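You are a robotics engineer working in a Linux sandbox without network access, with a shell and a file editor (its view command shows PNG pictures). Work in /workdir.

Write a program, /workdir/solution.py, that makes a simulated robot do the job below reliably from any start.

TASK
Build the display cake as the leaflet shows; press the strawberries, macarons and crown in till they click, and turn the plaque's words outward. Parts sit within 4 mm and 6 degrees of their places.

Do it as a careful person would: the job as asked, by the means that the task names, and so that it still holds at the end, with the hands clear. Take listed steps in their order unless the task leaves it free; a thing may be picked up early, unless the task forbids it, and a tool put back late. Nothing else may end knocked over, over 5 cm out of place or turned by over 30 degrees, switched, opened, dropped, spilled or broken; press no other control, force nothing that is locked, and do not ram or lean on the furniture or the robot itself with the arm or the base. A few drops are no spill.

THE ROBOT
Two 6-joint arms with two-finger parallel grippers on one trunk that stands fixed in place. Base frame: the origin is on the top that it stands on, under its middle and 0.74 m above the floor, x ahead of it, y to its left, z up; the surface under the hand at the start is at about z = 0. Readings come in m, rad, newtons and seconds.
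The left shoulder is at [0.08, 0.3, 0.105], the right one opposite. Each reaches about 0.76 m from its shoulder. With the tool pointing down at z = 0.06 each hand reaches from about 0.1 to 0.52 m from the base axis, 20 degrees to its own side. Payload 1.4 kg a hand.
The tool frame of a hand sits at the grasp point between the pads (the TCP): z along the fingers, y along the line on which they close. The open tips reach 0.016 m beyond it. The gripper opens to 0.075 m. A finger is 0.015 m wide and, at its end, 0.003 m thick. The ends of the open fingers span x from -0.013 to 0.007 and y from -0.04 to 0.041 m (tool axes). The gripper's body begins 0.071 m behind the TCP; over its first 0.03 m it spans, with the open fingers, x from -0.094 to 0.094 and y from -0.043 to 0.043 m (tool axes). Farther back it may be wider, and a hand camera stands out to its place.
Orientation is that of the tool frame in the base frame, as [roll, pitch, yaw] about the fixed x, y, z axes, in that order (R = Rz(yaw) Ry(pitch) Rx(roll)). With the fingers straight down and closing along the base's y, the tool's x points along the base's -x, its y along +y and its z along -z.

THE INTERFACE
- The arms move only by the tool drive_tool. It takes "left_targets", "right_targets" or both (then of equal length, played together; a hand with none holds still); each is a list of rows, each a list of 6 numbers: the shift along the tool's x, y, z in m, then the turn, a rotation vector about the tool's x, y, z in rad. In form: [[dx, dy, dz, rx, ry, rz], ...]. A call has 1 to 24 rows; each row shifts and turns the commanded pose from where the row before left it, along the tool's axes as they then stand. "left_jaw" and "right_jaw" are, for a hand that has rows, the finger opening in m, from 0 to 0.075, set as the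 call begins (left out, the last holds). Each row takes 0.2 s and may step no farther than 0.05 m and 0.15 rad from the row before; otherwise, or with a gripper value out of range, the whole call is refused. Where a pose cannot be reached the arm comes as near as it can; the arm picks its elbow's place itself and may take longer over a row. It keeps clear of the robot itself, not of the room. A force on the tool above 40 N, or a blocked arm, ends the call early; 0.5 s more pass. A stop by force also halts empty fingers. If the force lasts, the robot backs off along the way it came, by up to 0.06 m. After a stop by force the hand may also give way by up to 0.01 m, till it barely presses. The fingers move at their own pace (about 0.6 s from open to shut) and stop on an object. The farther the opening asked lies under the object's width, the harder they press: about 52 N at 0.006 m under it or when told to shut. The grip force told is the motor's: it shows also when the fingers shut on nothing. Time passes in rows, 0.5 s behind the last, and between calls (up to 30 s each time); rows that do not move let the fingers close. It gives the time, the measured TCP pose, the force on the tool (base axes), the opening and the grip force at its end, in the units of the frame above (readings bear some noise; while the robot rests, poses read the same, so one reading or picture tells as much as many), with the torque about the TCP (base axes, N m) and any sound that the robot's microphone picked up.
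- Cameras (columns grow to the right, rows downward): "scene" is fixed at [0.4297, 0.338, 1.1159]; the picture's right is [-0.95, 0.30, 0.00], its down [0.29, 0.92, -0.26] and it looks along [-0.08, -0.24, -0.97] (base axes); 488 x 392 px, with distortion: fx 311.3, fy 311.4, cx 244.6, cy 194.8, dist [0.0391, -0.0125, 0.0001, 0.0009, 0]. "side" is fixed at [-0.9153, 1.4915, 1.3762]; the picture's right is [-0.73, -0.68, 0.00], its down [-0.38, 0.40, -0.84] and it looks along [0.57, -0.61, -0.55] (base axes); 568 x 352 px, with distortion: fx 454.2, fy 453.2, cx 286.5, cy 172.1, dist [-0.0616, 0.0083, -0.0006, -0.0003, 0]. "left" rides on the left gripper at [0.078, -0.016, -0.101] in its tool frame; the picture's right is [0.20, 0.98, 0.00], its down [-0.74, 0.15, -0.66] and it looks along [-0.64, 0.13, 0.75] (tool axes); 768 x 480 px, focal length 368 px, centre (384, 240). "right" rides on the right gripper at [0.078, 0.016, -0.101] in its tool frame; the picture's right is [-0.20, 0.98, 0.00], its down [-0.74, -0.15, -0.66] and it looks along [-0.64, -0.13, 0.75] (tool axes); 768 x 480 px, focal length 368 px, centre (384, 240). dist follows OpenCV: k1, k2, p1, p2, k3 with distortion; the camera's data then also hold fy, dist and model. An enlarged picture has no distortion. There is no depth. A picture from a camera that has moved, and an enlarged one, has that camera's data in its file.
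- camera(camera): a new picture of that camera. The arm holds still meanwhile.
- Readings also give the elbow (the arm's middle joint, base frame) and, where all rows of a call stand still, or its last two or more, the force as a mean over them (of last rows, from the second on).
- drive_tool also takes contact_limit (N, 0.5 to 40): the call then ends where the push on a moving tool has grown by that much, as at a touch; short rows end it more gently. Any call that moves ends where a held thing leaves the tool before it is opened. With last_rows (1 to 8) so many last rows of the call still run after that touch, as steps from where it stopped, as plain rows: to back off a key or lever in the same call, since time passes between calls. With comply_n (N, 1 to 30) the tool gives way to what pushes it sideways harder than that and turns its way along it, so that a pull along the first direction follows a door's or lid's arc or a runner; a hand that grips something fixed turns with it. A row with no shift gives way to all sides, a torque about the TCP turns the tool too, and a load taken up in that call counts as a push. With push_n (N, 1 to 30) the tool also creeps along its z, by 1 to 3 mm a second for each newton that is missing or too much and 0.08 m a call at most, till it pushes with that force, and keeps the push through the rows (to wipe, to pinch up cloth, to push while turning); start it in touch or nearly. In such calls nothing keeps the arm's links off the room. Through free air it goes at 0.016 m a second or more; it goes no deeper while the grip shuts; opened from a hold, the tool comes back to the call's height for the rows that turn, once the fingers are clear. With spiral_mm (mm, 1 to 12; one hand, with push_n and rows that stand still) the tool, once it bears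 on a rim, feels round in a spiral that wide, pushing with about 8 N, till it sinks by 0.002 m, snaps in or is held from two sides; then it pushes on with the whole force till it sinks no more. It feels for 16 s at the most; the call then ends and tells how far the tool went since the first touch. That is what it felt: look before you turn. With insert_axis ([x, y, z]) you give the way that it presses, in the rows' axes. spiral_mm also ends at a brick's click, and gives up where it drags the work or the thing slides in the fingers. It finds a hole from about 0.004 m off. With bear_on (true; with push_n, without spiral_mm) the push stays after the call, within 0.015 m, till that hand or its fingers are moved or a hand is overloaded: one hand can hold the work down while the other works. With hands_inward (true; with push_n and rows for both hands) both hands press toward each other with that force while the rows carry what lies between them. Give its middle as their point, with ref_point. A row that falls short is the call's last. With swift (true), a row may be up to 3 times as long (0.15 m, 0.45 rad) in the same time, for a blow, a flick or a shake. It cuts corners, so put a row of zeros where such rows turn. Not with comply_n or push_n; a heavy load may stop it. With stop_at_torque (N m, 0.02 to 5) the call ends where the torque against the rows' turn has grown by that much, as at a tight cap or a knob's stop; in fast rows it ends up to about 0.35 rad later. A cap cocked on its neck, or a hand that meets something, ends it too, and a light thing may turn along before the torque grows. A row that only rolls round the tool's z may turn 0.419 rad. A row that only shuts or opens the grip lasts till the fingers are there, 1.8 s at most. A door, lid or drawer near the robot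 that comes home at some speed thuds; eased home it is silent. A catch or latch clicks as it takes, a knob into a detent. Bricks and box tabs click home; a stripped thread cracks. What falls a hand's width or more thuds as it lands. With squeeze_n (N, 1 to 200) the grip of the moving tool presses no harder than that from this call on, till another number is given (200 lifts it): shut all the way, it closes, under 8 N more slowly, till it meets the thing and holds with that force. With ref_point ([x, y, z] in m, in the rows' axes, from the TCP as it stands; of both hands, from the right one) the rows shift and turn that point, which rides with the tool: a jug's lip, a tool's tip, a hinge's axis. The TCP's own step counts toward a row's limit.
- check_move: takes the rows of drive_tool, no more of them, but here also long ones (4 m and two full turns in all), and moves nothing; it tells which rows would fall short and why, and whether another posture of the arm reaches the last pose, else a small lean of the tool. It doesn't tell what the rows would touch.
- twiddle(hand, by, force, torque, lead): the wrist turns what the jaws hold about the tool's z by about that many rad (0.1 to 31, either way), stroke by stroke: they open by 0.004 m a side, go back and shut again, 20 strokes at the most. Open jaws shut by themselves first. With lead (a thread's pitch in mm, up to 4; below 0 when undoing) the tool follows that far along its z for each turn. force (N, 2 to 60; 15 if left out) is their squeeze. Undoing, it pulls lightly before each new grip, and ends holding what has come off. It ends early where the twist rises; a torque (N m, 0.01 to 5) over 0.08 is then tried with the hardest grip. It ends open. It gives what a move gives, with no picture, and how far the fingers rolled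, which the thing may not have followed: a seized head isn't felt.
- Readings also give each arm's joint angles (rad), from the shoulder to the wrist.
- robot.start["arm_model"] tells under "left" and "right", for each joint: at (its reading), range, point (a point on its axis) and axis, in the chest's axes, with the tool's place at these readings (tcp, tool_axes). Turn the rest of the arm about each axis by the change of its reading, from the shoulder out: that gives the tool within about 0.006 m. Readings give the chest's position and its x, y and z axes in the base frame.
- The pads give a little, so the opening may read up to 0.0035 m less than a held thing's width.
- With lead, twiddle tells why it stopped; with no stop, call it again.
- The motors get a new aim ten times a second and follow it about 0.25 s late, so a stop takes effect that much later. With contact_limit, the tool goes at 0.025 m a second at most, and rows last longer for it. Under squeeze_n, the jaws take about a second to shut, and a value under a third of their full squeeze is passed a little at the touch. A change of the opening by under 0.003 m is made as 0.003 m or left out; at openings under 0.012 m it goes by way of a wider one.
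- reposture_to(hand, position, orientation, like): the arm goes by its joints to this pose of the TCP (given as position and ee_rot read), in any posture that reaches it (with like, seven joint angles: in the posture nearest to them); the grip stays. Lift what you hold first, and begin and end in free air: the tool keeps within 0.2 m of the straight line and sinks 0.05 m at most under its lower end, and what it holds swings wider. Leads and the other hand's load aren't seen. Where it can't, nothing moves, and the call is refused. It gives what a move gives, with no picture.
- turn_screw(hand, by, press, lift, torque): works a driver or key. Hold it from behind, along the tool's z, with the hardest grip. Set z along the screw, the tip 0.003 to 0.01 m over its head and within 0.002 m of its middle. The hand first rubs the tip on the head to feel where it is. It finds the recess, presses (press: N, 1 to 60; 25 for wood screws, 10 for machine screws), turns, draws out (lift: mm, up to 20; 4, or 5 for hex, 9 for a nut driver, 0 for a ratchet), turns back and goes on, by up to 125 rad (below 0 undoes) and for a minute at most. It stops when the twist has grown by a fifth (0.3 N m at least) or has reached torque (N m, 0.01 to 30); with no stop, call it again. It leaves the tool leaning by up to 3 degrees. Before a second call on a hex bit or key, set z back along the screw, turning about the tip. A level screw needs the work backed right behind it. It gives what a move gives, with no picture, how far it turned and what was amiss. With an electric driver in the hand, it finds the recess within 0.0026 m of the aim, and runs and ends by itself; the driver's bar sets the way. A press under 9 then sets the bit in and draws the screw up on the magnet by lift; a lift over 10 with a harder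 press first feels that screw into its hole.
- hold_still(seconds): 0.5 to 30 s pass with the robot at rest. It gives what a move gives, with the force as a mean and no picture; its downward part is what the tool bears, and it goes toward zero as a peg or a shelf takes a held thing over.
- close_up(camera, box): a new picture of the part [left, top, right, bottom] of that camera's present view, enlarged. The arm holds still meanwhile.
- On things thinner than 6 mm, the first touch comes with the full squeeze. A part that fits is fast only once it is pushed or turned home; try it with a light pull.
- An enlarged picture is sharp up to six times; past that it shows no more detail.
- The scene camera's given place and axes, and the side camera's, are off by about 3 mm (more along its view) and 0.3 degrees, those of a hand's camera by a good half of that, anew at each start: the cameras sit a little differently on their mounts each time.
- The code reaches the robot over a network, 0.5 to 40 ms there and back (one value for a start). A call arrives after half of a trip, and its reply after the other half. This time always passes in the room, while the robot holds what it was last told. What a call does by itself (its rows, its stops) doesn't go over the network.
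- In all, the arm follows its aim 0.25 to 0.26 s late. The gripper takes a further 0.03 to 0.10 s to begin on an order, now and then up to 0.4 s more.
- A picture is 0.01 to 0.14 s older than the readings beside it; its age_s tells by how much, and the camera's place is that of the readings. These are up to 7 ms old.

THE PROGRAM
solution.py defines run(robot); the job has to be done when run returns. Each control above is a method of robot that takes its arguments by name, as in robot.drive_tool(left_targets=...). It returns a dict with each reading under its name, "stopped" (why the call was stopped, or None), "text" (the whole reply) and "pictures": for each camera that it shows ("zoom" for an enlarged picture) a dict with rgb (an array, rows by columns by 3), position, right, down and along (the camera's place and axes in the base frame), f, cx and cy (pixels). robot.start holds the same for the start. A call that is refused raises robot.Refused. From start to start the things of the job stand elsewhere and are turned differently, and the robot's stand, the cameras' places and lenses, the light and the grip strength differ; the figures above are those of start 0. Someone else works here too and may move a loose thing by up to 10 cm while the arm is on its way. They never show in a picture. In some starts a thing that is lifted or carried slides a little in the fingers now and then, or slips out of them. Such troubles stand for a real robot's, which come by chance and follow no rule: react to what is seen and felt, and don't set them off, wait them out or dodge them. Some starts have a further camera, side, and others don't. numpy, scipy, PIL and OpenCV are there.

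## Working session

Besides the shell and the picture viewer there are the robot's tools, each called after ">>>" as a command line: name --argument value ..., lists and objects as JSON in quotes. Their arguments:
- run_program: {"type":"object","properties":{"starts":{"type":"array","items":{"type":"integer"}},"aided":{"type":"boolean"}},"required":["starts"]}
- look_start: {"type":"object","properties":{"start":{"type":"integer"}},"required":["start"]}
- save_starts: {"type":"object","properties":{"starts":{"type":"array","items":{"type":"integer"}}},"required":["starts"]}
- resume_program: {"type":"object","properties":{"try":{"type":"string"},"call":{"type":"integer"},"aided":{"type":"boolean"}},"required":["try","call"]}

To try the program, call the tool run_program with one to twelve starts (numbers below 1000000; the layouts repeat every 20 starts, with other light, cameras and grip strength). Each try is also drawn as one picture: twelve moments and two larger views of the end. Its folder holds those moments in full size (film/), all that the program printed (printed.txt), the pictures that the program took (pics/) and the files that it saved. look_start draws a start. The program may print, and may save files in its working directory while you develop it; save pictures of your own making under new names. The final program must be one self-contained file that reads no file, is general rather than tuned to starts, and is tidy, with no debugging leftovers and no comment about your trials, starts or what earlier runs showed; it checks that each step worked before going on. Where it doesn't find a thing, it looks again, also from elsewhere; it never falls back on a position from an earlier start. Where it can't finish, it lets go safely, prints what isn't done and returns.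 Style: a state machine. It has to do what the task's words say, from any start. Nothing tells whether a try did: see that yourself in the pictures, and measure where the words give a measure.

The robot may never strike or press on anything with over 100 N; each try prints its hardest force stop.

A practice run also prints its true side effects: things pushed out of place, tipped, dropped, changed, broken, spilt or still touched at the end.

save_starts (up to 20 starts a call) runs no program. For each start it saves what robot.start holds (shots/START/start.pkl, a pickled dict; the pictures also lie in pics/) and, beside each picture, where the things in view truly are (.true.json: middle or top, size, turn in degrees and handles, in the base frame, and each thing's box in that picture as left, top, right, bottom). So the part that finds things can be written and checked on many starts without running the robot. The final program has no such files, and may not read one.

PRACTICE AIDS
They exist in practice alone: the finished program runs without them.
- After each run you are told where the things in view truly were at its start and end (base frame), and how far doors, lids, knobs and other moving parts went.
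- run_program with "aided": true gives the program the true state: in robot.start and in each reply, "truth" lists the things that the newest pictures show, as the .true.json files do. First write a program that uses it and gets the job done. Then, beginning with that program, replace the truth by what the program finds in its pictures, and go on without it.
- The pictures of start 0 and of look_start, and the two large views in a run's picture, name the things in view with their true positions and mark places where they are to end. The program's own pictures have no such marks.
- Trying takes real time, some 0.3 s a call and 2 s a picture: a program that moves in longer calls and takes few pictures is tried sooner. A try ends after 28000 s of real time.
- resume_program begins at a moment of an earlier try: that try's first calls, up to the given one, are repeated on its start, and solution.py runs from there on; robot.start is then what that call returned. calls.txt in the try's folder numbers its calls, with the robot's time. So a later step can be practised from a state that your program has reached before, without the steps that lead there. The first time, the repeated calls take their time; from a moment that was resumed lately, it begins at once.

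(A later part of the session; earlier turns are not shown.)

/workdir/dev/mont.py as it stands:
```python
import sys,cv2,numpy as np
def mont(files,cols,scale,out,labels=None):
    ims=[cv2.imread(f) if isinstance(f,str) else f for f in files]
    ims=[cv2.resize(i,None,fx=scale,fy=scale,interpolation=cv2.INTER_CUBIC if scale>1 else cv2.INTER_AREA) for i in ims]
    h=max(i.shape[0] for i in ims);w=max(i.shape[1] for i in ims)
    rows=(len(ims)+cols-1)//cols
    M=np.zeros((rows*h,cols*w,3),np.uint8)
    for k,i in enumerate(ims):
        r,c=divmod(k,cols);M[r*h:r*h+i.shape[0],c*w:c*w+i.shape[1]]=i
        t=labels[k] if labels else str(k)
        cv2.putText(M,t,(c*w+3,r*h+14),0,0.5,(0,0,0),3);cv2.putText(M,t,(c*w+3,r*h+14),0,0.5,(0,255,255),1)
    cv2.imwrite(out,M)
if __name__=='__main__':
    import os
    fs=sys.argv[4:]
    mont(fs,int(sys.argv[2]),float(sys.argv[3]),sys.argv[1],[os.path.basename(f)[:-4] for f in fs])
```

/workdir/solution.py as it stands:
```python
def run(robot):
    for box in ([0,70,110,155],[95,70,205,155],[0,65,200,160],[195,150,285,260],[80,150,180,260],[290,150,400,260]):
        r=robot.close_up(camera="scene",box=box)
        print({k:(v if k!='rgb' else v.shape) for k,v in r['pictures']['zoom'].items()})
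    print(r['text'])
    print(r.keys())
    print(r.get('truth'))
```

View /workdir/view/a.png

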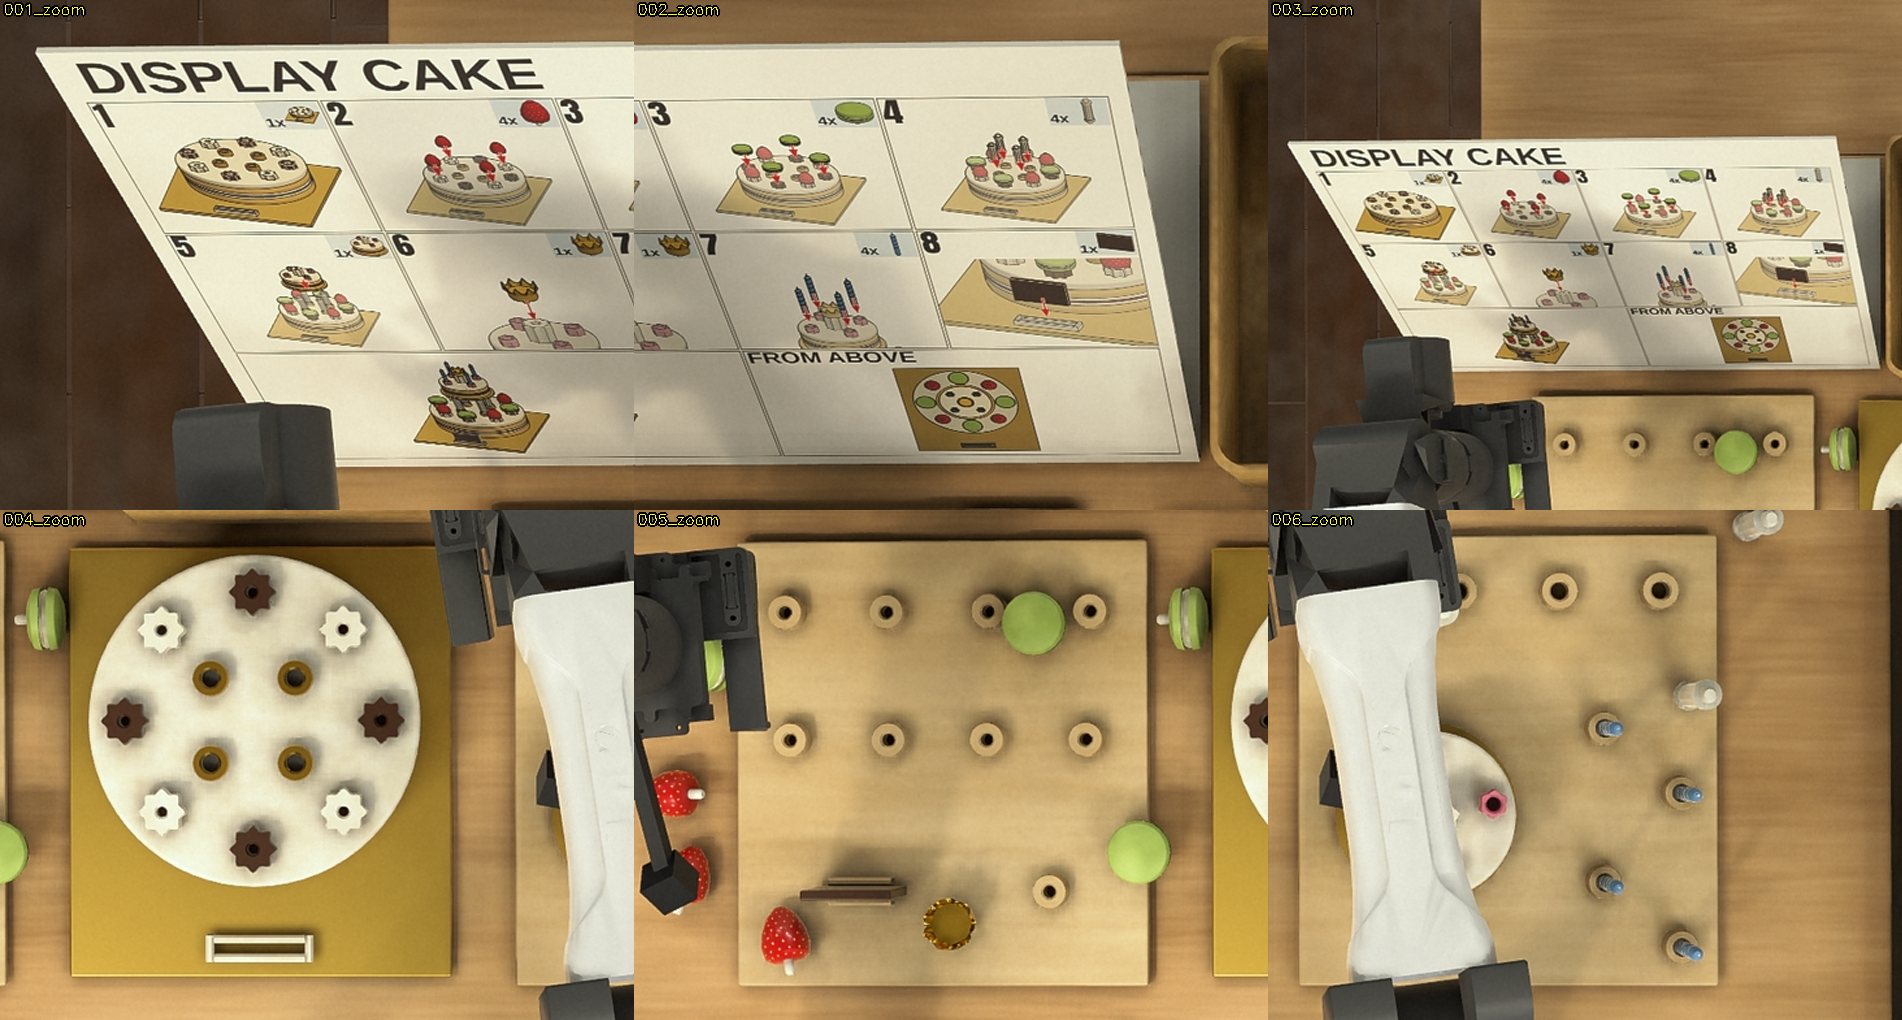

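```bash
cd /workdir; cat > dev/base0.py <<'E'
import numpy as np, pickle, time
from scipy.spatial.transform import Rotation as Rot
np.set_printoptions(precision=4,suppress=True,linewidth=200)
def pose(r,h):
    return np.array(r[h+'_position']),Rot.from_euler('xyz',r[h+'_ee_rot']).as_matrix()
def rows_between(p0,R0,p1,R1,step=0.04,astep=0.13):
    rv=Rot.from_matrix(R0.T@R1).as_rotvec()
    n=int(max(1,np.ceil(np.linalg.norm(p1-p0)/step),np.ceil(np.linalg.norm(rv)/astep)))
    rows=[];R=R0
    for i in range(n):
        rows.append([*map(float,R.T@(p1-p0)/n),*map(float,rv/n)])
        R=R@Rot.from_rotvec(rv/n).as_matrix()
    return rows
DOWN=np.diag([-1.,1,-1])
def Rz(a): return Rot.from_euler('z',a,degrees=True).as_matrix()
def Ry(a): return Rot.from_euler('y',a,degrees=True).as_matrix()
def Rx(a): return Rot.from_euler('x',a,degrees=True).as_matrix()
E
cat dev/base0.py > solution.py; cat >> solution.py <<'E'
def run(robot):
    r=robot.start
    def show(r,h='left'):
        print(r['t'],r[h+'_position'],r[h+'_ee_rot'],r[h+'_force'],r[h+'_joint angles'],r['stopped'],list(r['pictures']))
    show(r)
    t=time.time()
    r=robot.drive_tool(left_targets=[[0,0,-0.03,0,0,0]]); show(r); print(r['text'])
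    for i in range(3):
        r=robot.drive_tool(left_targets=[[0,0,0,0,0,0]]); show(r)
    print('x steps')
    for i in range(6):
        r=robot.drive_tool(left_targets=[[0.001,0,0,0,0,0]]); show(r)
    print('back')
    for i in range(6):
        r=robot.drive_tool(left_targets=[[-0.001,0,0,0,0,0]]); show(r)
    print('y steps')
    for i in range(6):
        r=robot.drive_tool(left_targets=[[0,0.001,0,0,0,0]]); show(r)
    print('z steps')
    for i in range(6):
        r=robot.drive_tool(left_targets=[[0,0,0.001,0,0,0]]); show(r)
    print(time.time()-t)
    r=robot.hold_still(seconds=2); show(r)
    def go(h,p,R):
        nonlocal r
        p0,R0=pose(r,h)
        rows=rows_between(p0,R0,np.array(p),R)
        for i in range(0,len(rows),24):
            r=robot.drive_tool(**{h+'_targets':rows[i:i+24]})
        show(r,h)
    go('left',[0.35,0.25,0.25],DOWN)
    go('right',[0.35,-0.25,0.25],DOWN)
    go('left',[0.35,0.08,0.25],Rz(-90)@Ry(-30)@DOWN)
    go('right',[0.35,-0.12,0.25],Rz(60)@Ry(-45)@DOWN)
    for c in ('left','right','scene','side'):
        x=robot.camera(camera=c); print(x['text'])
    print(robot.check_move(left_targets=[[0,0,0.1,0,0,0],[0,0,0,0,1.5,0]]))
E
```

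```text
(no output)
```

>>> run_program --starts '[8]'

```text
start 8: the program ran to its end; ended at 30 s after 38 calls; force stops 0; side effects: none; picture: runs/003_start8/film.png
truly, at the start (base frame, m): display cake middle [0.328, -0.108, 0.039], turned -96.0 degrees; cake pillar middle [0.483, -0.324, 0.009], turned -89.0 degrees; cake pillar middle [0.393, -0.36, 0.046], turned 71.0 degrees; cake pillar middle [0.326, -0.51, 0.046], turned 83.0 degrees; cake pillar middle [0.426, -0.559, 0.036], turned 98.0 degrees; upper tier middle [0.271, -0.341, 0.051], turned -129.0 degrees; model candle middle [0.311, -0.456, 0.039], turned -96.0 degrees; model candle middle [0.267, -0.498, 0.039], turned -96.0 degrees; model candle middle [0.217, -0.446, 0.039], turned -96.0 degrees; model candle middle [0.172, -0.488, 0.039], turned -96.0 degrees; greeting plaque middle [0.285, 0.239, 0.03], turned -96.0 degrees; model strawberry middle [0.259, 0.287, 0.024], turned 26.0 degrees; model macaron middle [0.438, 0.316, 0.013], turned -48.0 degrees; model strawberry middle [0.303, 0.349, 0.014], turned 1.0 degrees; model macaron middle [0.432, 0.019, 0.018], turned 176.0 degrees; model strawberry middle [0.358, 0.351, 0.013], turned 41.0 degrees
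truly, at the end (base frame, m): display cake middle [0.328, -0.108, 0.039], turned -96.0 degrees; cake pillar middle [0.483, -0.324, 0.009], turned -89.0 degrees; cake pillar middle [0.393, -0.36, 0.046], turned 71.0 degrees; cake pillar middle [0.326, -0.51, 0.046], turned 83.0 degrees; cake pillar middle [0.426, -0.559, 0.036], turned 98.0 degrees; upper tier middle [0.271, -0.341, 0.051], turned -129.0 degrees; model candle middle [0.311, -0.456, 0.039], turned -96.0 degrees; model candle middle [0.267, -0.498, 0.039], turned -96.0 degrees; model candle middle [0.217, -0.446, 0.039], turned -96.0 degrees; model candle middle [0.172, -0.488, 0.039], turned -96.0 degrees; greeting plaque middle [0.285, 0.239, 0.03], turned -96.0 degrees; model strawberry middle [0.259, 0.287, 0.024], turned 26.0 degrees; model macaron middle [0.438, 0.316, 0.013], turned -48.0 degrees; model strawberry middle [0.303, 0.349, 0.014], turned 1.0 degrees; model macaron middle [0.432, 0.019, 0.018], turned 176.0 degrees; model strawberry middle [0.358, 0.351, 0.013], turned 41.0 degrees
.431, 0.0, 1.19, 1.522, 1.562, 0.01] None []
13.0 [0.3939, 0.2958, 0.1525] [-3.133, 0.0, -3.138] [-2.9, -0.7, -1.1] [0.007, 0.429, 0.0, 1.19, 1.52, 1.562, 0.01] None []
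13.7 [0.3937, 0.297, 0.1522] [-3.135, 0.0, -3.136] [-4.7, -0.7, -2.4] [0.003, 0.429, 0.0, 1.19, 1.52, 1.564, 0.009] None []
14.4 [0.3937, 0.2983, 0.1523] [-3.135, 0.0, -3.136] [-4.5, -0.8, -0.9] [0.0, 0.431, 0.0, 1.19, 1.52, 1.564, 0.005] None []
15.1 [0.3937, 0.2993, 0.1524] [-3.135, 0.0, -3.136] [-4.2, -1.1, -1.9] [-0.002, 0.431, 0.0, 1.19, 1.52, 1.564, 0.002] None []
15.8 [0.3937, 0.2993, 0.1524] [-3.135, 0.0, -3.136] [-4.3, -0.7, -2.8] [-0.002, 0.431, 0.0, 1.19, 1.52, 1.564, 0.002] None []
z steps
16.5 [0.3938, 0.2994, 0.1524] [-3.135, 0.0, -3.136] [-1.9, -0.5, -0.6] [-0.002, 0.429, 0.0, 1.19, 1.52, 1.564, 0.002] None []
17.2 [0.3939, 0.2994, 0.1523] [-3.135, 0.0, -3.136] [-1.4, -1.3, 0.1] [-0.002, 0.429, 0.0, 1.192, 1.52, 1.564, 0.002] None []
17.9 [0.3944, 0.2994, 0.152] [-3.135, 0.004, -3.136] [0.3, -1.1, 0.7] [-0.002, 0.429, 0.0, 1.192, 1.517, 1.564, 0.002] None []
18.7 [0.3945, 0.2996, 0.1508] [-3.135, 0.004, -3.136] [0.5, -1.8, 1.1] [-0.002, 0.429, 0.0, 1.197, 1.511, 1.564, 0.002] None []
19.4 [0.3948, 0.2996, 0.1507] [-3.135, 0.004, -3.136] [1.0, -0.1, 1.2] [-0.002, 0.429, 0.0, 1.197, 1.511, 1.564, 0.002] None []
20.1 [0.395, 0.2996, 0.1497] [-3.135, 0.004, -3.136] [1.3, 0.4, 1.9] [-0.002, 0.429, 0.0, 1.201, 1.506, 1.564, 0.002] None []
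14.812334775924683
22.6 [0.395, 0.2996, 0.1497] [-3.135, 0.004, -3.136] [0.1, 0.0, 1.1] [-0.002, 0.429, 0.0, 1.201, 1.506, 1.564, 0.002] None []
23.3 [0.3897, 0.2975, 0.1511] [-3.135, -0.017, -3.138] [3.8, 0.6, 0.4] [0.003, 0.428, 0.0, 1.201, 1.529, 1.562, 0.007] None []
24.2 [0.3822, -0.286, 0.1504] [3.138, -0.03, 3.141] [-0.3, -0.4, -1.5] [0.037, 0.408, 0.0, 1.236, 1.527, 1.566, 0.037] None []
27.2 [0.3527, 0.107, 0.2396] [-3.107, 0.468, 1.779] [-3.2, 1.9, -5.8] [0.494, 0.255, 0.0, 1.068, 1.529, 1.196, -0.822] None []
29.9 [0.3504, -0.1217, 0.2543] [-3.122, 0.782, -2.098] [4.2, -0.1, 4.1] [0.408, -0.131, 0.0, 1.56, 1.028, 1.155, -0.478] None []
taken
taken
taken
taken
{'stopped': None, 'text': 'left hand would fall short: row 2 (row 2: joint 4 at its end (1 is at the shoulder); short by 0.001 m and 1.117 rad; no clear posture reaches the last pose from here)', 'left hand would fall short': 'row 2 (row 2: joint 4 at its end (1 is at the shoulder); short by 0.001 m and 1.117 rad; no clear posture reaches the last pose from here)', 'pictures': {}}
```

```bash
cd /workdir; head -48 runs/003_start8/printed.txt | cut -c1-200; ls runs/003_start8/pics runs/003_start8/film; python3 dev/mont.py view/a.png 2 1.2 runs/003_start8/pics/00[1-4]*.png
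```

```text
0.0 [0.3956, 0.2953, 0.1264] [-3.135, -0.01, -3.14] [0.5, -0.5, -0.9] [0.009, 0.433, 0.0, 1.292, 1.428, 1.564, 0.01] None ['scene', 'right', 'left', 'side']
0.8 [0.3946, 0.2955, 0.1533] [-3.135, -0.004, -3.138] [-4.6, 0.6, -3.0] [0.009, 0.438, 0.0, 1.178, 1.531, 1.562, 0.01] None []
t: 0.8
left_position: [0.3946, 0.2955, 0.1533]
left_ee_rot: [-3.135, -0.004, -3.138]
left_force: [-4.6, 0.6, -3.0]
left_moment: [0.01, -0.07, -0.01]
left_grip_width: 0.075
left_finger_force: 0.0
left_joint angles: [0.009, 0.438, 0.0, 1.178, 1.531, 1.562, 0.01]
left_elbow: [0.1917, 0.299, 0.3439]
left hand out of reach, approached as far as the arm can: row 1 (row 1: joint 4 at its end (1 is at the shoulder); short by 0.005 m and 0.0 rad)
right_position: [0.3943, -0.2955, 0.1292]
right_ee_rot: [3.136, -0.021, 3.14]
right_force: [0.9, 0.1, 0.5]
right_moment: [0.01, 0.01, 0.01]
right_grip_width: 0.075
right_finger_force: 0.0
right_joint angles: [0.01, 0.44, 0.0, 1.274, 1.449, 1.566, 0.01]
right_elbow: [0.1921, -0.2991, 0.344]
left joints allow a turn about the tool's z of: [2.094, -2.094]
chest position: [0.0, -0.0001, 0.105]
chest axes: [[1.0, 0.0, 0.0], [0.0, 1.0, 0.0], [0.0, 0.0, 1.0]]
1.5 [0.3946, 0.2956, 0.1533] [-3.135, -0.004, -3.138] [-4.6, -0.1, -2.1] [0.009, 0.438, 0.0, 1.178, 1.529, 1.562, 0.01] None []
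2.2 [0.3946, 0.2956, 0.1533] [-3.135, -0.004, -3.138] [-4.6, -0.4, -1.7] [0.009, 0.438, 0.0, 1.178, 1.529, 1.562, 0.01] None []
2.9 [0.3946, 0.2956, 0.1533] [-3.135, -0.004, -3.138] [-3.9, -0.4, -2.8] [0.009, 0.438, 0.0, 1.178, 1.529, 1.562, 0.01] None []
x steps
3.6 [0.3945, 0.2956, 0.1533] [-3.135, -0.004, -3.138] [-2.6, -0.5, -1.0] [0.009, 0.436, 0.0, 1.178, 1.531, 1.562, 0.01] None []
4.3 [0.3945, 0.2953, 0.1533] [-3.133, -0.004, -3.14] [-1.0, -0.1, -0.8] [0.009, 0.436, 0.0, 1.178, 1.529, 1.562, 0.01] None []
5.1 [0.3933, 0.295, 0.1516] [-3.133, -0.007, -3.14] [6.1, -0.9, 4.0] [0.01, 0.436, 0.0, 1.187, 1.527, 1.562, 0.01] None []
5.8 [0.3921, 0.2951, 0.1497] [-3.135, -0.014, -3.14] [3.3, -0.2, 1.0] [0.009, 0.436, 0.0, 1.196, 1.524, 1.562, 0.01] None []
6.5 [0.3907, 0.2951, 0.1482] [-3.135, -0.018, -3.14] [4.1, -0.4, 1.6] [0.009, 0.431, 0.0, 1.208, 1.518, 1.562, 0.01] None []
7.3 [0.3893, 0.295, 0.1488] [-3.135, -0.016, -3.14] [4.0, 1.0, 1.1] [0.009, 0.426, 0.0, 1.215, 1.517, 1.562, 0.01] None []
back
8.0 [0.3895, 0.2949, 0.1487] [-3.135, -0.016, -3.14] [3.8, -0.8, 0.9] [0.009, 0.426, 0.0, 1.215, 1.517, 1.562, 0.01] None []
8.7 [0.3895, 0.2953, 0.1487] [-3.135, -0.016, -3.14] [0.3, 0.6, -1.3] [0.009, 0.426, 0.0, 1.215, 1.517, 1.562, 0.01] None []
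9.4 [0.3895, 0.2954, 0.1486] [-3.135, -0.018, -3.138] [-1.7, -0.1, -1.8] [0.009, 0.426, 0.0, 1.215, 1.518, 1.562, 0.01] None []
10.1 [0.3903, 0.2956, 0.1491] [-3.134, -0.014, -3.138] [-2.9, -0.6, -3.3] [0.009, 0.426, 0.0, 1.211, 1.518, 1.562, 0.01] None []
10.8 [0.3919, 0.2953, 0.1506] [-3.133, -0.007, -3.138] [-3.3, 0.2, -2.1] [0.009, 0.428, 0.0, 1.204, 1.517, 1.562, 0.01] None []
11.5 [0.3928, 0.2953, 0.1516] [-3.133, -0.002, -3.138] [-4.5, -0.2, -2.4] [0.009, 0.428, 0.0, 1.197, 1.518, 1.562, 0.01] None []
y steps
12.2 [0.3938, 0.2956, 0.1525] [-3.133, -0.002, -3.138] [-4.2, 0.5, -1.5] [0.007, 0.431, 0.0, 1.19, 1.522, 1.562, 0.01] None []
13.0 [0.3939, 0.2958, 0.1525] [-3.133, 0.0, -3.138] [-2.9, -0.7, -1.1] [0.007, 0.429, 0.0, 1.19, 1.52, 1.562, 0.01] None []
13.7 [0.3937, 0.297, 0.1522] [-3.135, 0.0, -3.136] [-4.7, -0.7, -2.4] [0.003, 0.429, 0.0, 1.19, 1.52, 1.564, 0.009] None []
14.4 [0.3937, 0.2983, 0.1523] [-3.135, 0.0, -3.136] [-4.5, -0.8, -0.9] [0.0, 0.431, 0.0, 1.19, 1.52, 1.564, 0.005] None []
15.1 [0.3937, 0.2993, 0.1524] [-3.135, 0.0, -3.136] [-4.2, -1.1, -1.9] [-0.002, 0.431, 0.0, 1.19, 1.52, 1.564, 0.002] None []
15.8 [0.3937, 0.2993, 0.1524] [-3.135, 0.0, -3.136] [-4.3, -0.7, -2.8] [-0.002, 0.431, 0.0, 1.19, 1.52, 1.564, 0.002] None []
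z steps
runs/003_start8/film:
00_0s.png
01_5s.png
02_5s.png
03_11s.png
04_17s.png
05_17s.png
06_23s.png
07_23s.png
08_30s.png
09_30s.png
10_30s.png
11_30s.png

runs/003_start8/pics:
000_left.json
000_left.png
000_right.json
000_right.png
000_scene.json
000_scene.png
000_side.json
000_side.png
039_left.json
039_left.png
040_right.json
040_right.png
041_scene.json
041_scene.png
042_side.json
042_side.png[ WARN:0@0.010] global loadsave.cpp:275 findDecoder imread_('runs/003_start8/pics/00[1-4]*.png'): can't open/read file: check file path/integrity
Traceback (most recent call last):
  File "/workdir/dev/mont.py", line 16, in <module>
    mont(fs,int(sys.argv[2]),float(sys.argv[3]),sys.argv[1],[os.path.basename(f)[:-4] for f in fs])
    ~~~~^^^^^^^^^^^^^^^^^^^^^^^^^^^^^^^^^^^^^^^^^^^^^^^^^^^^^^^^^^^^^^^^^^^^^^^^^^^^^^^^^^^^^^^^^^^
  File "/workdir/dev/mont.py", line 4, in mont
    ims=[cv2.resize(i,None,fx=scale,fy=scale,interpolation=cv2.INTER_CUBIC if scale>1 else cv2.INTER_AREA) for i in ims]
         ~~~~~~~~~~^^^^^^^^^^^^^^^^^^^^^^^^^^^^^^^^^^^^^^^^^^^^^^^^^^^^^^^^^^^^^^^^^^^^^^^^^^^^^^^^^^^^^^^
cv2.error: OpenCV(4.12.0) /io/opencv/modules/imgproc/src/resize.cpp:4208: error: (-215:Assertion failed) !ssize.empty() in function 'resize'
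```

View /workdir/view/a.png

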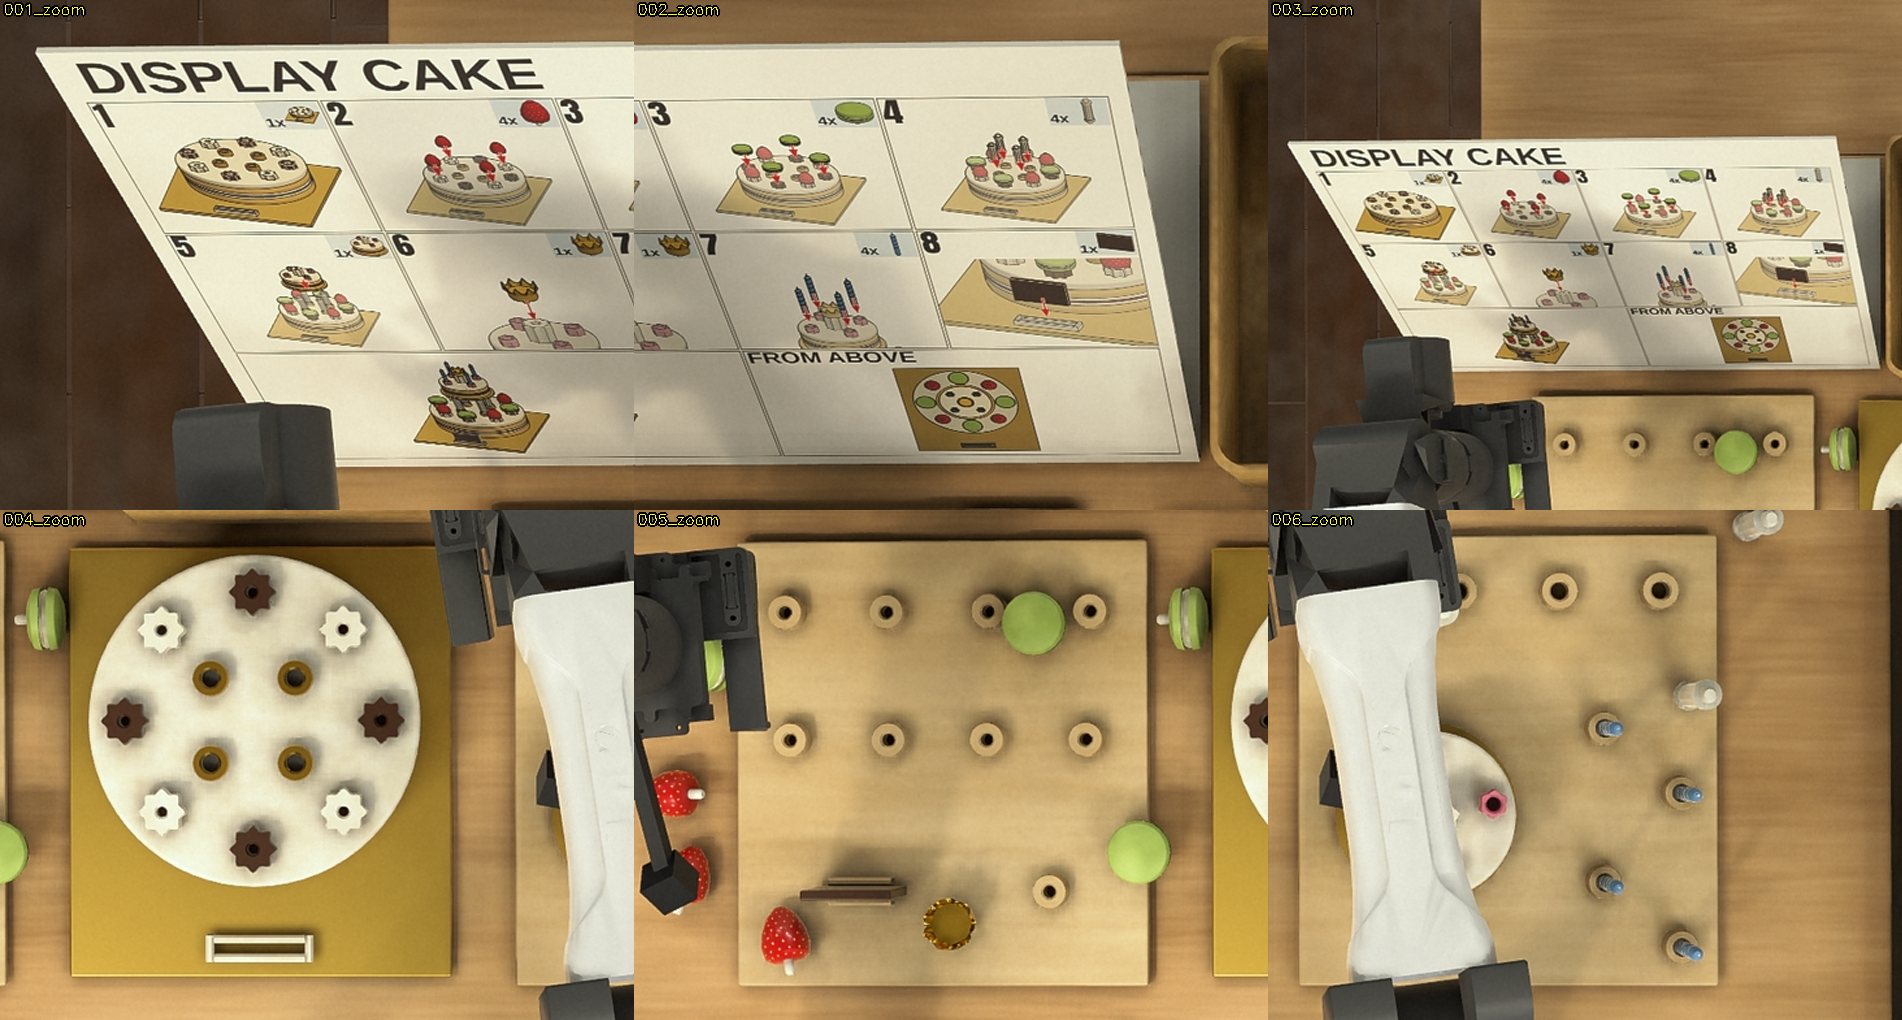

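```bash
cd /workdir; python3 dev/mont.py view/a.png 2 1.0 runs/003_start8/pics/0[34]*.png
```

```text
(no output)
```

View /workdir/view/a.png

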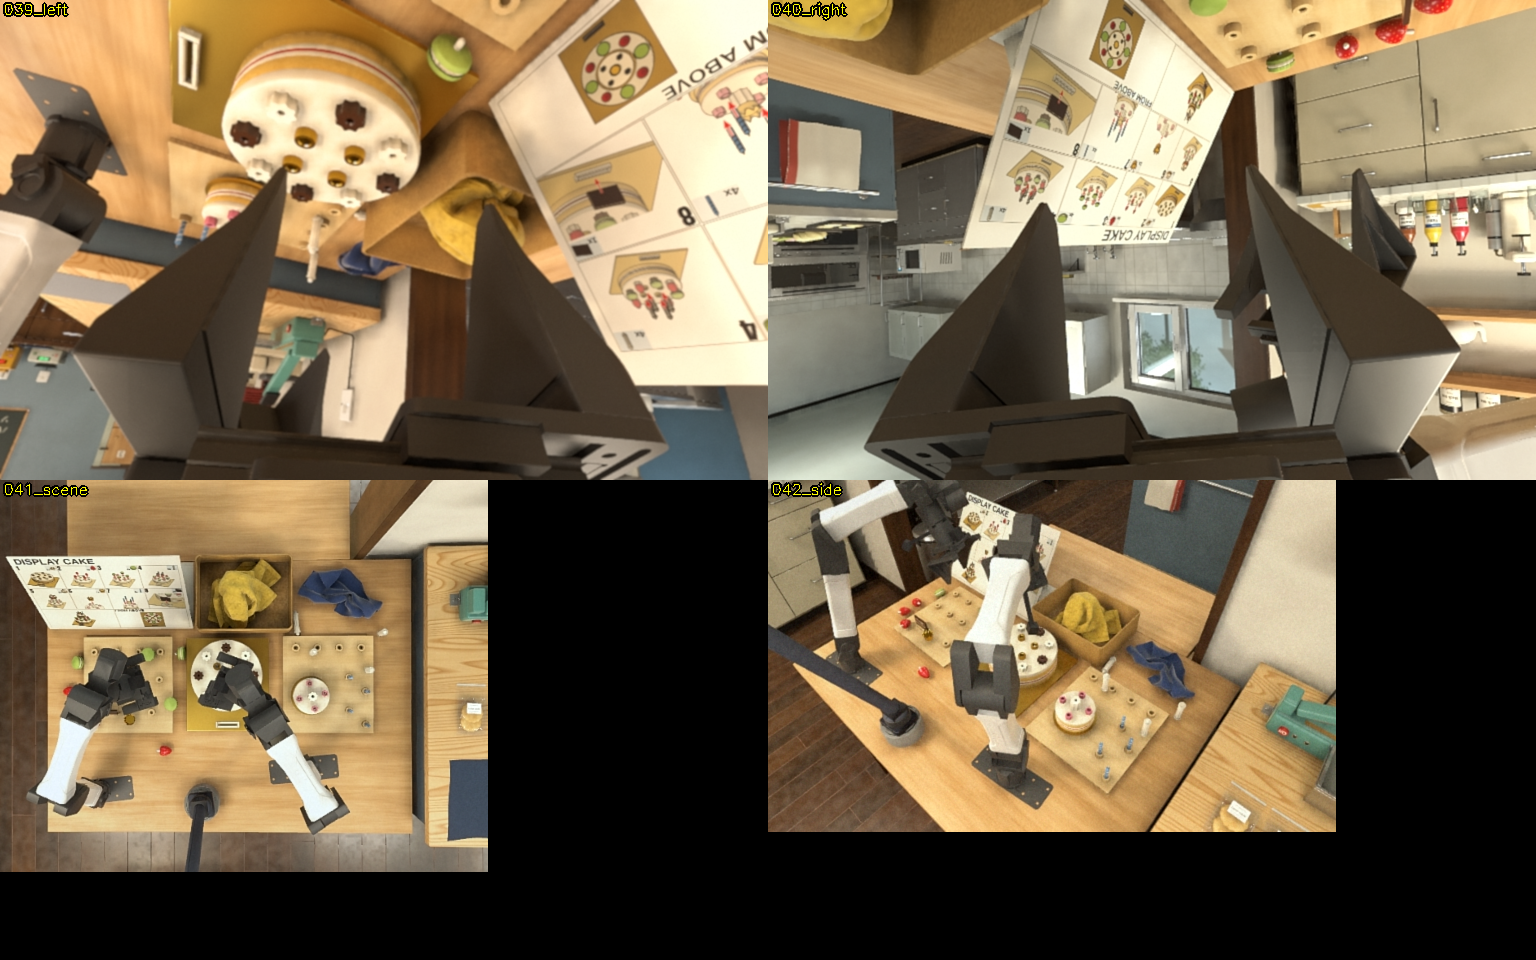

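```bash
cd /workdir; cat > dev/t1.py <<'E'
import pickle,numpy as np
from scipy.spatial.transform import Rotation as Rot
np.set_printoptions(precision=4,suppress=True,linewidth=200)
def fk(m,q):
    T=np.eye(4);ax=[];pt=[]
    for i in range(7):
        if i==2: continue
        a=np.array(m['axis'][i]);a/=np.linalg.norm(a);p=np.array(m['point'][i])+[0,0,0.105]
        ax.append(T[:3,:3]@a);pt.append(T[:3,:3]@p+T[:3,3])
        R=Rot.from_rotvec(a*(q[i]-m['at'][i])).as_matrix()
        D=np.eye(4);D[:3,:3]=R;D[:3,3]=p-R@p
        T=T@D
    return T[:3,:3]@(np.array(m['tcp'])+[0,0,0.105])+T[:3,3],T[:3,:3]@np.array(m['tool_axes']).T,np.array(ax),np.array(pt)
for s in (0,8,3,13):
    d=pickle.load(open(f'shots/{s}/start.pkl','rb'))
    print(s,d['left_position'],d['right_position'],d['chest position'])
    for h in ('left','right'):
        m=d['arm_model'][h]
        p,R,ax,pt=fk(m,[0,0,0,np.pi/2,0,np.pi/2,0])
        print(h,p,R.ravel()); 
        if s==0: print(np.c_[ax,pt])
d=pickle.load(open(f'shots/8/start.pkl','rb'))
p,R,_,_=fk(d['arm_model']['left'],[0.494, 0.255, 0.0, 1.068, 1.529, 1.196, -0.822]);print(p,Rot.from_matrix(R).as_euler('xyz'),'[0.3527, 0.107, 0.2396] [-3.107, 0.468, 1.779]')
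p,R,_,_=fk(d['arm_model']['right'],[0.408, -0.131, 0.0, 1.56, 1.028, 1.155, -0.478]);print(p,Rot.from_matrix(R).as_euler('xyz'),'[0.3504, -0.1217, 0.2543] [-3.122, 0.782, -2.098]')
for s in range(20):
    d=pickle.load(open(f'shots/{s}/start.pkl','rb'))
    o=[]
    for h in ('left','right'):
        R=Rot.from_euler('xyz',d[h+'_ee_rot']).as_matrix();c=d['pictures'][h]
        o+=[R.T@(c['position']-d[h+'_position']),R.T@c['along'],c['f']]
    print(s,d['left_position'],d['right_position'],*o)
E
python3 dev/t1.py
```

```text
0 [0.3968, 0.2953, 0.1255] [0.3987, -0.2956, 0.1279] [0.0001, 0.0001, 0.105]
left [0.5653 0.3    0.3851] [ 0.     -0.0001  1.      0.0001  1.      0.0001 -1.      0.0001  0.    ]
[[ 0.      0.     -1.      0.06    0.3     0.0641]
 [-0.0001  1.      0.      0.08    0.3     0.105 ]
 [-0.0001  1.     -0.      0.08    0.3     0.369 ]
 [-0.0001  1.     -0.      0.325   0.3     0.4291]
 [ 0.     -0.      1.      0.3991  0.3     0.4686]
 [-1.     -0.0001 -0.      0.4343  0.3     0.4291]]
right [ 0.5653 -0.3     0.3849] [-0.0001  0.0001  1.     -0.      1.     -0.0001 -1.     -0.     -0.    ]
[[ 0.      0.      1.      0.06   -0.3     0.0641]
 [ 0.0001  1.      0.      0.08   -0.3     0.105 ]
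 [ 0.0001  1.     -0.      0.08   -0.3     0.369 ]
 [ 0.0001  1.     -0.      0.325  -0.3     0.429 ]
 [ 0.     -0.     -1.      0.399  -0.3     0.4685]
 [ 1.     -0.0001 -0.      0.4343 -0.3     0.429 ]]
8 [0.3956, 0.2953, 0.1264] [0.3944, -0.2958, 0.1292] [0.0, -0.0001, 0.105]
left [0.5653 0.2999 0.385 ] [ 0.      0.0001  1.      0.0001  1.     -0.0001 -1.      0.0001 -0.    ]
right [ 0.5652 -0.3     0.3852] [ 0.0002 -0.0001  1.      0.0001  1.      0.     -1.      0.0001  0.0002]
3 [0.3966, 0.295, 0.1207] [0.3961, -0.2961, 0.124] [0.0001, -0.0001, 0.1048]
left [0.5653 0.3    0.385 ] [ 0. -0.  1.  0.  1.  0. -1. -0.  0.]
right [ 0.5652 -0.3     0.3851] [ 0.0001 -0.      1.      0.      1.     -0.     -1.     -0.      0.0001]
13 [0.3971, 0.2958, 0.1167] [0.2013, -0.5242, 0.1236] [0.0, -0.0, 0.1051]
left [0.5653 0.3    0.385 ] [ 0.0001 -0.0001  1.     -0.0001  1.      0.0001 -1.     -0.0001  0.    ]
right [ 0.5653 -0.2999  0.3851] [ 0.0001 -0.0001  1.     -0.      1.      0.0001 -1.      0.      0.0001]
[0.3529 0.1071 0.2397] [-3.1084  0.4683  1.7781] [0.3527, 0.107, 0.2396] [-3.107, 0.468, 1.779]
[ 0.3505 -0.1215  0.2547] [-3.1232  0.7832 -2.098 ] [0.3504, -0.1217, 0.2543] [-3.122, 0.782, -2.098]
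0 [0.3968, 0.2953, 0.1255] [0.3987, -0.2956, 0.1279] [ 0.078  -0.0159 -0.1021] [-0.6428  0.1342  0.7541] 368.5 [ 0.0776  0.0166 -0.1016] [-0.644  -0.1325  0.7535] 368.5
1 [0.3913, 0.2956, 0.1223] [0.3969, -0.2955, 0.1241] [ 0.0785 -0.0157 -0.1019] [-0.6445  0.1325  0.753 ] 368.5 [ 0.0775  0.0168 -0.1019] [-0.6438 -0.1334  0.7535] 368.5
2 [0.3962, 0.2953, 0.1189] [0.3982, -0.2963, 0.1234] [ 0.0785 -0.0159 -0.1023] [-0.643   0.1323  0.7544] 368.5 [ 0.0775  0.0166 -0.1014] [-0.6421 -0.134   0.7548] 368.5
3 [0.3966, 0.295, 0.1207] [0.3961, -0.2961, 0.124] [ 0.0781 -0.0159 -0.1021] [-0.6434  0.1326  0.7539] 368.5 [ 0.0778  0.0166 -0.1015] [-0.6443 -0.1337  0.753 ] 368.5
4 [0.2172, 0.5159, 0.1261] [0.3974, -0.2953, 0.1258] [ 0.0786 -0.016  -0.102 ] [-0.6423  0.1343  0.7545] 368.5 [ 0.0775  0.0165 -0.102 ] [-0.6427 -0.1321  0.7546] 368.5
5 [0.3961, 0.2955, 0.1217] [0.3955, -0.2959, 0.1246] [ 0.0784 -0.0158 -0.1022] [-0.6431  0.1334  0.7542] 368.5 [ 0.0775  0.0165 -0.1017] [-0.6438 -0.1338  0.7534] 368.5
6 [0.3962, 0.295, 0.1214] [0.3965, -0.2953, 0.1242] [ 0.0785 -0.0157 -0.102 ] [-0.6444  0.1314  0.7534] 368.5 [ 0.0775  0.0164 -0.1016] [-0.6429 -0.1349  0.7539] 368.5
7 [0.3971, 0.2953, 0.1131] [0.3976, -0.2956, 0.1262] [ 0.0781 -0.0157 -0.102 ] [-0.6426  0.132   0.7548] 368.5 [ 0.0776  0.0164 -0.1016] [-0.6431 -0.1327  0.7541] 368.5
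8 [0.3956, 0.2953, 0.1264] [0.3944, -0.2958, 0.1292] [ 0.0783 -0.0159 -0.1021] [-0.6405  0.1342  0.7563] 368.5 [ 0.0776  0.0167 -0.1014] [-0.6417 -0.1333  0.7554] 368.5
9 [0.3959, 0.2957, 0.1203] [0.3962, -0.2959, 0.1238] [ 0.078  -0.0157 -0.1021] [-0.6425  0.1337  0.7545] 368.5 [ 0.0775  0.0165 -0.1016] [-0.643  -0.1324  0.7544] 368.5
10 [0.3964, 0.2955, 0.1209] [0.3966, -0.2962, 0.1244] [ 0.0786 -0.0161 -0.1024] [-0.6434  0.1331  0.7539] 368.5 [ 0.0777  0.0166 -0.1016] [-0.644  -0.1337  0.7532] 368.5
11 [0.3968, 0.2956, 0.1214] [0.3982, -0.2952, 0.1239] [ 0.0782 -0.016  -0.1021] [-0.6435  0.133   0.7539] 368.5 [ 0.0776  0.0164 -0.1016] [-0.6439 -0.1336  0.7534] 368.5
12 [0.3967, 0.2957, 0.1207] [0.3965, -0.2953, 0.1239] [ 0.0784 -0.0159 -0.1024] [-0.6423  0.1332  0.7549] 368.5 [ 0.0775  0.0163 -0.1015] [-0.6416 -0.133   0.7553] 368.5
13 [0.3971, 0.2958, 0.1167] [0.2013, -0.5242, 0.1236] [ 0.0782 -0.0161 -0.1021] [-0.6424  0.1327  0.7548] 368.5 [ 0.0775  0.0168 -0.1015] [-0.6424 -0.1342  0.7544] 368.5
14 [0.3969, 0.2954, 0.1219] [0.2174, -0.5135, 0.1234] [ 0.0786 -0.0158 -0.1019] [-0.6434  0.1327  0.7539] 368.5 [ 0.0775  0.0165 -0.1016] [-0.6436 -0.1329  0.7537] 368.5
15 [0.3991, 0.2951, 0.1292] [0.3938, -0.295, 0.1252] [ 0.0785 -0.0162 -0.1018] [-0.6436  0.1347  0.7535] 368.5 [ 0.0775  0.0165 -0.1013] [-0.6433 -0.1319  0.7541] 368.5
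16 [0.3944, 0.2956, 0.1256] [0.3972, -0.2954, 0.128] [ 0.0782 -0.0158 -0.1022] [-0.642   0.1346  0.7548] 368.5 [ 0.0775  0.0167 -0.1018] [-0.642  -0.1338  0.755 ] 368.5
17 [0.3966, 0.2952, 0.1084] [0.3961, -0.2952, 0.1242] [ 0.0784 -0.0161 -0.1022] [-0.6441  0.1326  0.7534] 368.5 [ 0.0776  0.0166 -0.1015] [-0.6432 -0.1338  0.7539] 368.5
18 [0.3964, 0.2957, 0.1206] [0.3963, -0.2958, 0.124] [ 0.0783 -0.0161 -0.1019] [-0.6419  0.1346  0.755 ] 368.5 [ 0.0775  0.0164 -0.1017] [-0.6427 -0.1324  0.7546] 368.5
19 [0.397, 0.2958, 0.1067] [0.3965, -0.2951, 0.1241] [ 0.078  -0.0161 -0.1019] [-0.6423  0.1342  0.7547] 368.5 [ 0.0776  0.0164 -0.1016] [-0.6427 -0.1331  0.7544] 368.5
```

```bash
cd /workdir; cat > dev/k0.py <<'E'
import numpy as np, pickle, time, cv2
from scipy.spatial.transform import Rotation as Rot
np.set_printoptions(precision=4,suppress=True,linewidth=200)
SIDE={'left':1.0,'right':-1.0}
def rot(axis,a):
    a=np.asarray(a,float);c,s=np.cos(a),np.sin(a)
    i,j=(axis+1)%3,(axis+2)%3
    R=np.zeros(a.shape+(3,3));R[...,axis,axis]=1;R[...,i,i]=c;R[...,j,j]=c;R[...,i,j]=-s;R[...,j,i]=s
    return R
def frame(R,p):
    R=np.asarray(R,float);p=np.asarray(p,float)
    T=np.zeros(np.broadcast_shapes(R.shape[:-2],p.shape[:-1])+(4,4));T[...,:3,:3]=R;T[...,:3,3]=p;T[...,3,3]=1
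    return T
R0=np.array([[0,0,1.],[0,1,0],[-1,0,0]])
WR=np.array([-0.044,0,-0.1663])
def fk(h,q):
    q=np.asarray(q,float)
    A=rot(2,q[...,0]);p=np.array([0.06,0.3*SIDE[h],0.105])+A@[0.02,0,0]
    p=p+A@rot(1,q[...,1])@[0,0,0.264]
    p=p+A@rot(1,q[...,1]+q[...,2]-np.pi/2)@[0.245,0,0.06]
    B=A@rot(1,q[...,1]+q[...,2]+q[...,3]-np.pi/2)
    p=p+B@[0.074,0,0]
    R=B@rot(2,q[...,4])@rot(0,q[...,5])@R0
    return frame(R,p-R@WR)
def ik(h,T):
    R=T[...,:3,:3];W=T[...,:3,3]+R@WR-[0.06,0.3*SIDE[h],0.105]
    a1=np.arctan2(W[...,1],W[...,0]);M=rot(2,-a1)@R@R0.T
    a5=np.arcsin(np.clip(M[...,1,0],-1,1));phi=np.arctan2(-M[...,2,0],M[...,0,0]);a6=np.arctan2(-M[...,1,2],M[...,1,1])
    r=np.hypot(W[...,0],W[...,1])-0.02-0.074*np.cos(phi);z=W[...,2]+0.074*np.sin(phi)
    L1,L2=0.264,np.hypot(0.245,0.06)
    c=(r*r+z*z-L1*L1-L2*L2)/(2*L1*L2);e=np.arccos(np.clip(c,-1,1))
    q2=np.arctan2(r,z)-np.arctan2(L2*np.sin(e),L1+L2*np.cos(e));q3=e+np.arctan2(0.06,0.245)
    return np.stack([a1,q2,q3,phi-q2-q3+np.pi/2,a5,a6],-1)
def joints(r,h):
    j=r[h+'_joint angles'];s=SIDE[h]
    return np.array([-s*j[0],j[1],j[3],j[4],s*(j[5]-np.pi/2),-s*j[6]])
def tool(r,h): return frame(Rot.from_euler('xyz',r[h+'_ee_rot']).as_matrix(),r[h+'_position'])
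def rows_of(Ts):
    out=[]
    for A,B in zip(Ts[:-1],Ts[1:]):
        D=np.linalg.inv(A)@B
        out.append([*map(float,D[:3,3]),*map(float,Rot.from_matrix(D[:3,:3]).as_rotvec())])
    return out
def jpath(h,q0,q1,nmin=1):
    for n in range(nmin,200):
        Ts=fk(h,np.linspace(q0,q1,n+1));R=np.array(rows_of(Ts))
        if np.linalg.norm(R[:,:3],axis=1).max()<0.045 and np.linalg.norm(R[:,3:],axis=1).max()<0.14: return R.tolist()
class Bot:
    def __init__(s,robot):
        s.robot=robot;s.r=robot.start;s.q={h:joints(s.r,h) for h in SIDE}
    def goq(s,jaw=None,**t):
        n=max(len(jpath(h,s.q[h],np.array(q,float))) for h,q in t.items())
        rows={h:jpath(h,s.q[h],np.array(q,float),n) for h,q in t.items()}
        for i in range(0,n,24):
            kw={h+'_targets':v[i:i+24] for h,v in rows.items()}
            if jaw is not None: kw.update({h+'_jaw':jaw for h in rows})
            s.r=s.robot.drive_tool(**kw)
            if s.r['stopped'] or 'reach' in s.r['text']: print('STOP',s.r['text'])
        for h,q in t.items():
            s.q[h]=np.array(q,float); print(h,'t',s.r['t'],'qerr',joints(s.r,h)-s.q[h],'perr',(tool(s.r,h)-fk(h,q))[:3,3])
    def zoom(s,cam,P,size):
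        c=s.robot.start['pictures'][cam] if cam in('scene','side') else None
        if c is None:
            c0=s.robot.start['pictures'][cam];D=tool(s.r,cam)@np.linalg.inv(tool(s.robot.start,cam))
            c=dict(c0,position=D[:3,:3]@c0['position']+D[:3,3],**{k:D[:3,:3]@c0[k] for k in('right','down','along')})
        d=np.array(P)-c['position'];z=d@c['along'];u=c['cx']+c['f']*(d@c['right'])/z;v=c['cy']+c['f']*(d@c['down'])/z
        H,W=c['rgb'].shape[:2];hh=min(c['f']*size/z/2,H/2-1);ww=hh*W/H
        u=np.clip(u,ww,W-ww);v=np.clip(v,hh,H-hh)
        return s.robot.close_up(camera=cam,box=[int(u-ww),int(v-hh),int(u+ww),int(v+hh)])['pictures']['zoom']
E
cat dev/k0.py > solution.py; cat >> solution.py <<'E'
def run(robot):
    b=Bot(robot)
    b.goq(left=[0.3,-0.6,2.0,0.6,0,0],right=[0.2,-0.6,2.0,0.17,0,0])
    for a6,jaw in ((0,0.075),(np.pi/2,0.075),(0,0.03),(-np.pi/2,0.03)):
        b.goq(right=[0.0,-0.3,2.0,np.pi/2-1.7,0,a6],jaw=jaw)
        T=tool(b.r,'right');print(T)
        p=b.zoom('scene',T[:3,3]+T[:3,:3]@[-0.01,0,-0.10],0.26)
        pickle.dump((T,p),open(f'g{int(a6*10)}_{jaw}.pkl','wb'))
        p=b.zoom('side',T[:3,3]+T[:3,:3]@[-0.01,0,-0.10],0.26)
    b.goq(right=[-0.3,-0.9,2.4,0.3,0,0],left=[0.3,-0.9,2.4,0.3,0,0])
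    robot.camera(camera='scene');robot.camera(camera='side')
E
```

```text
(no output)
```

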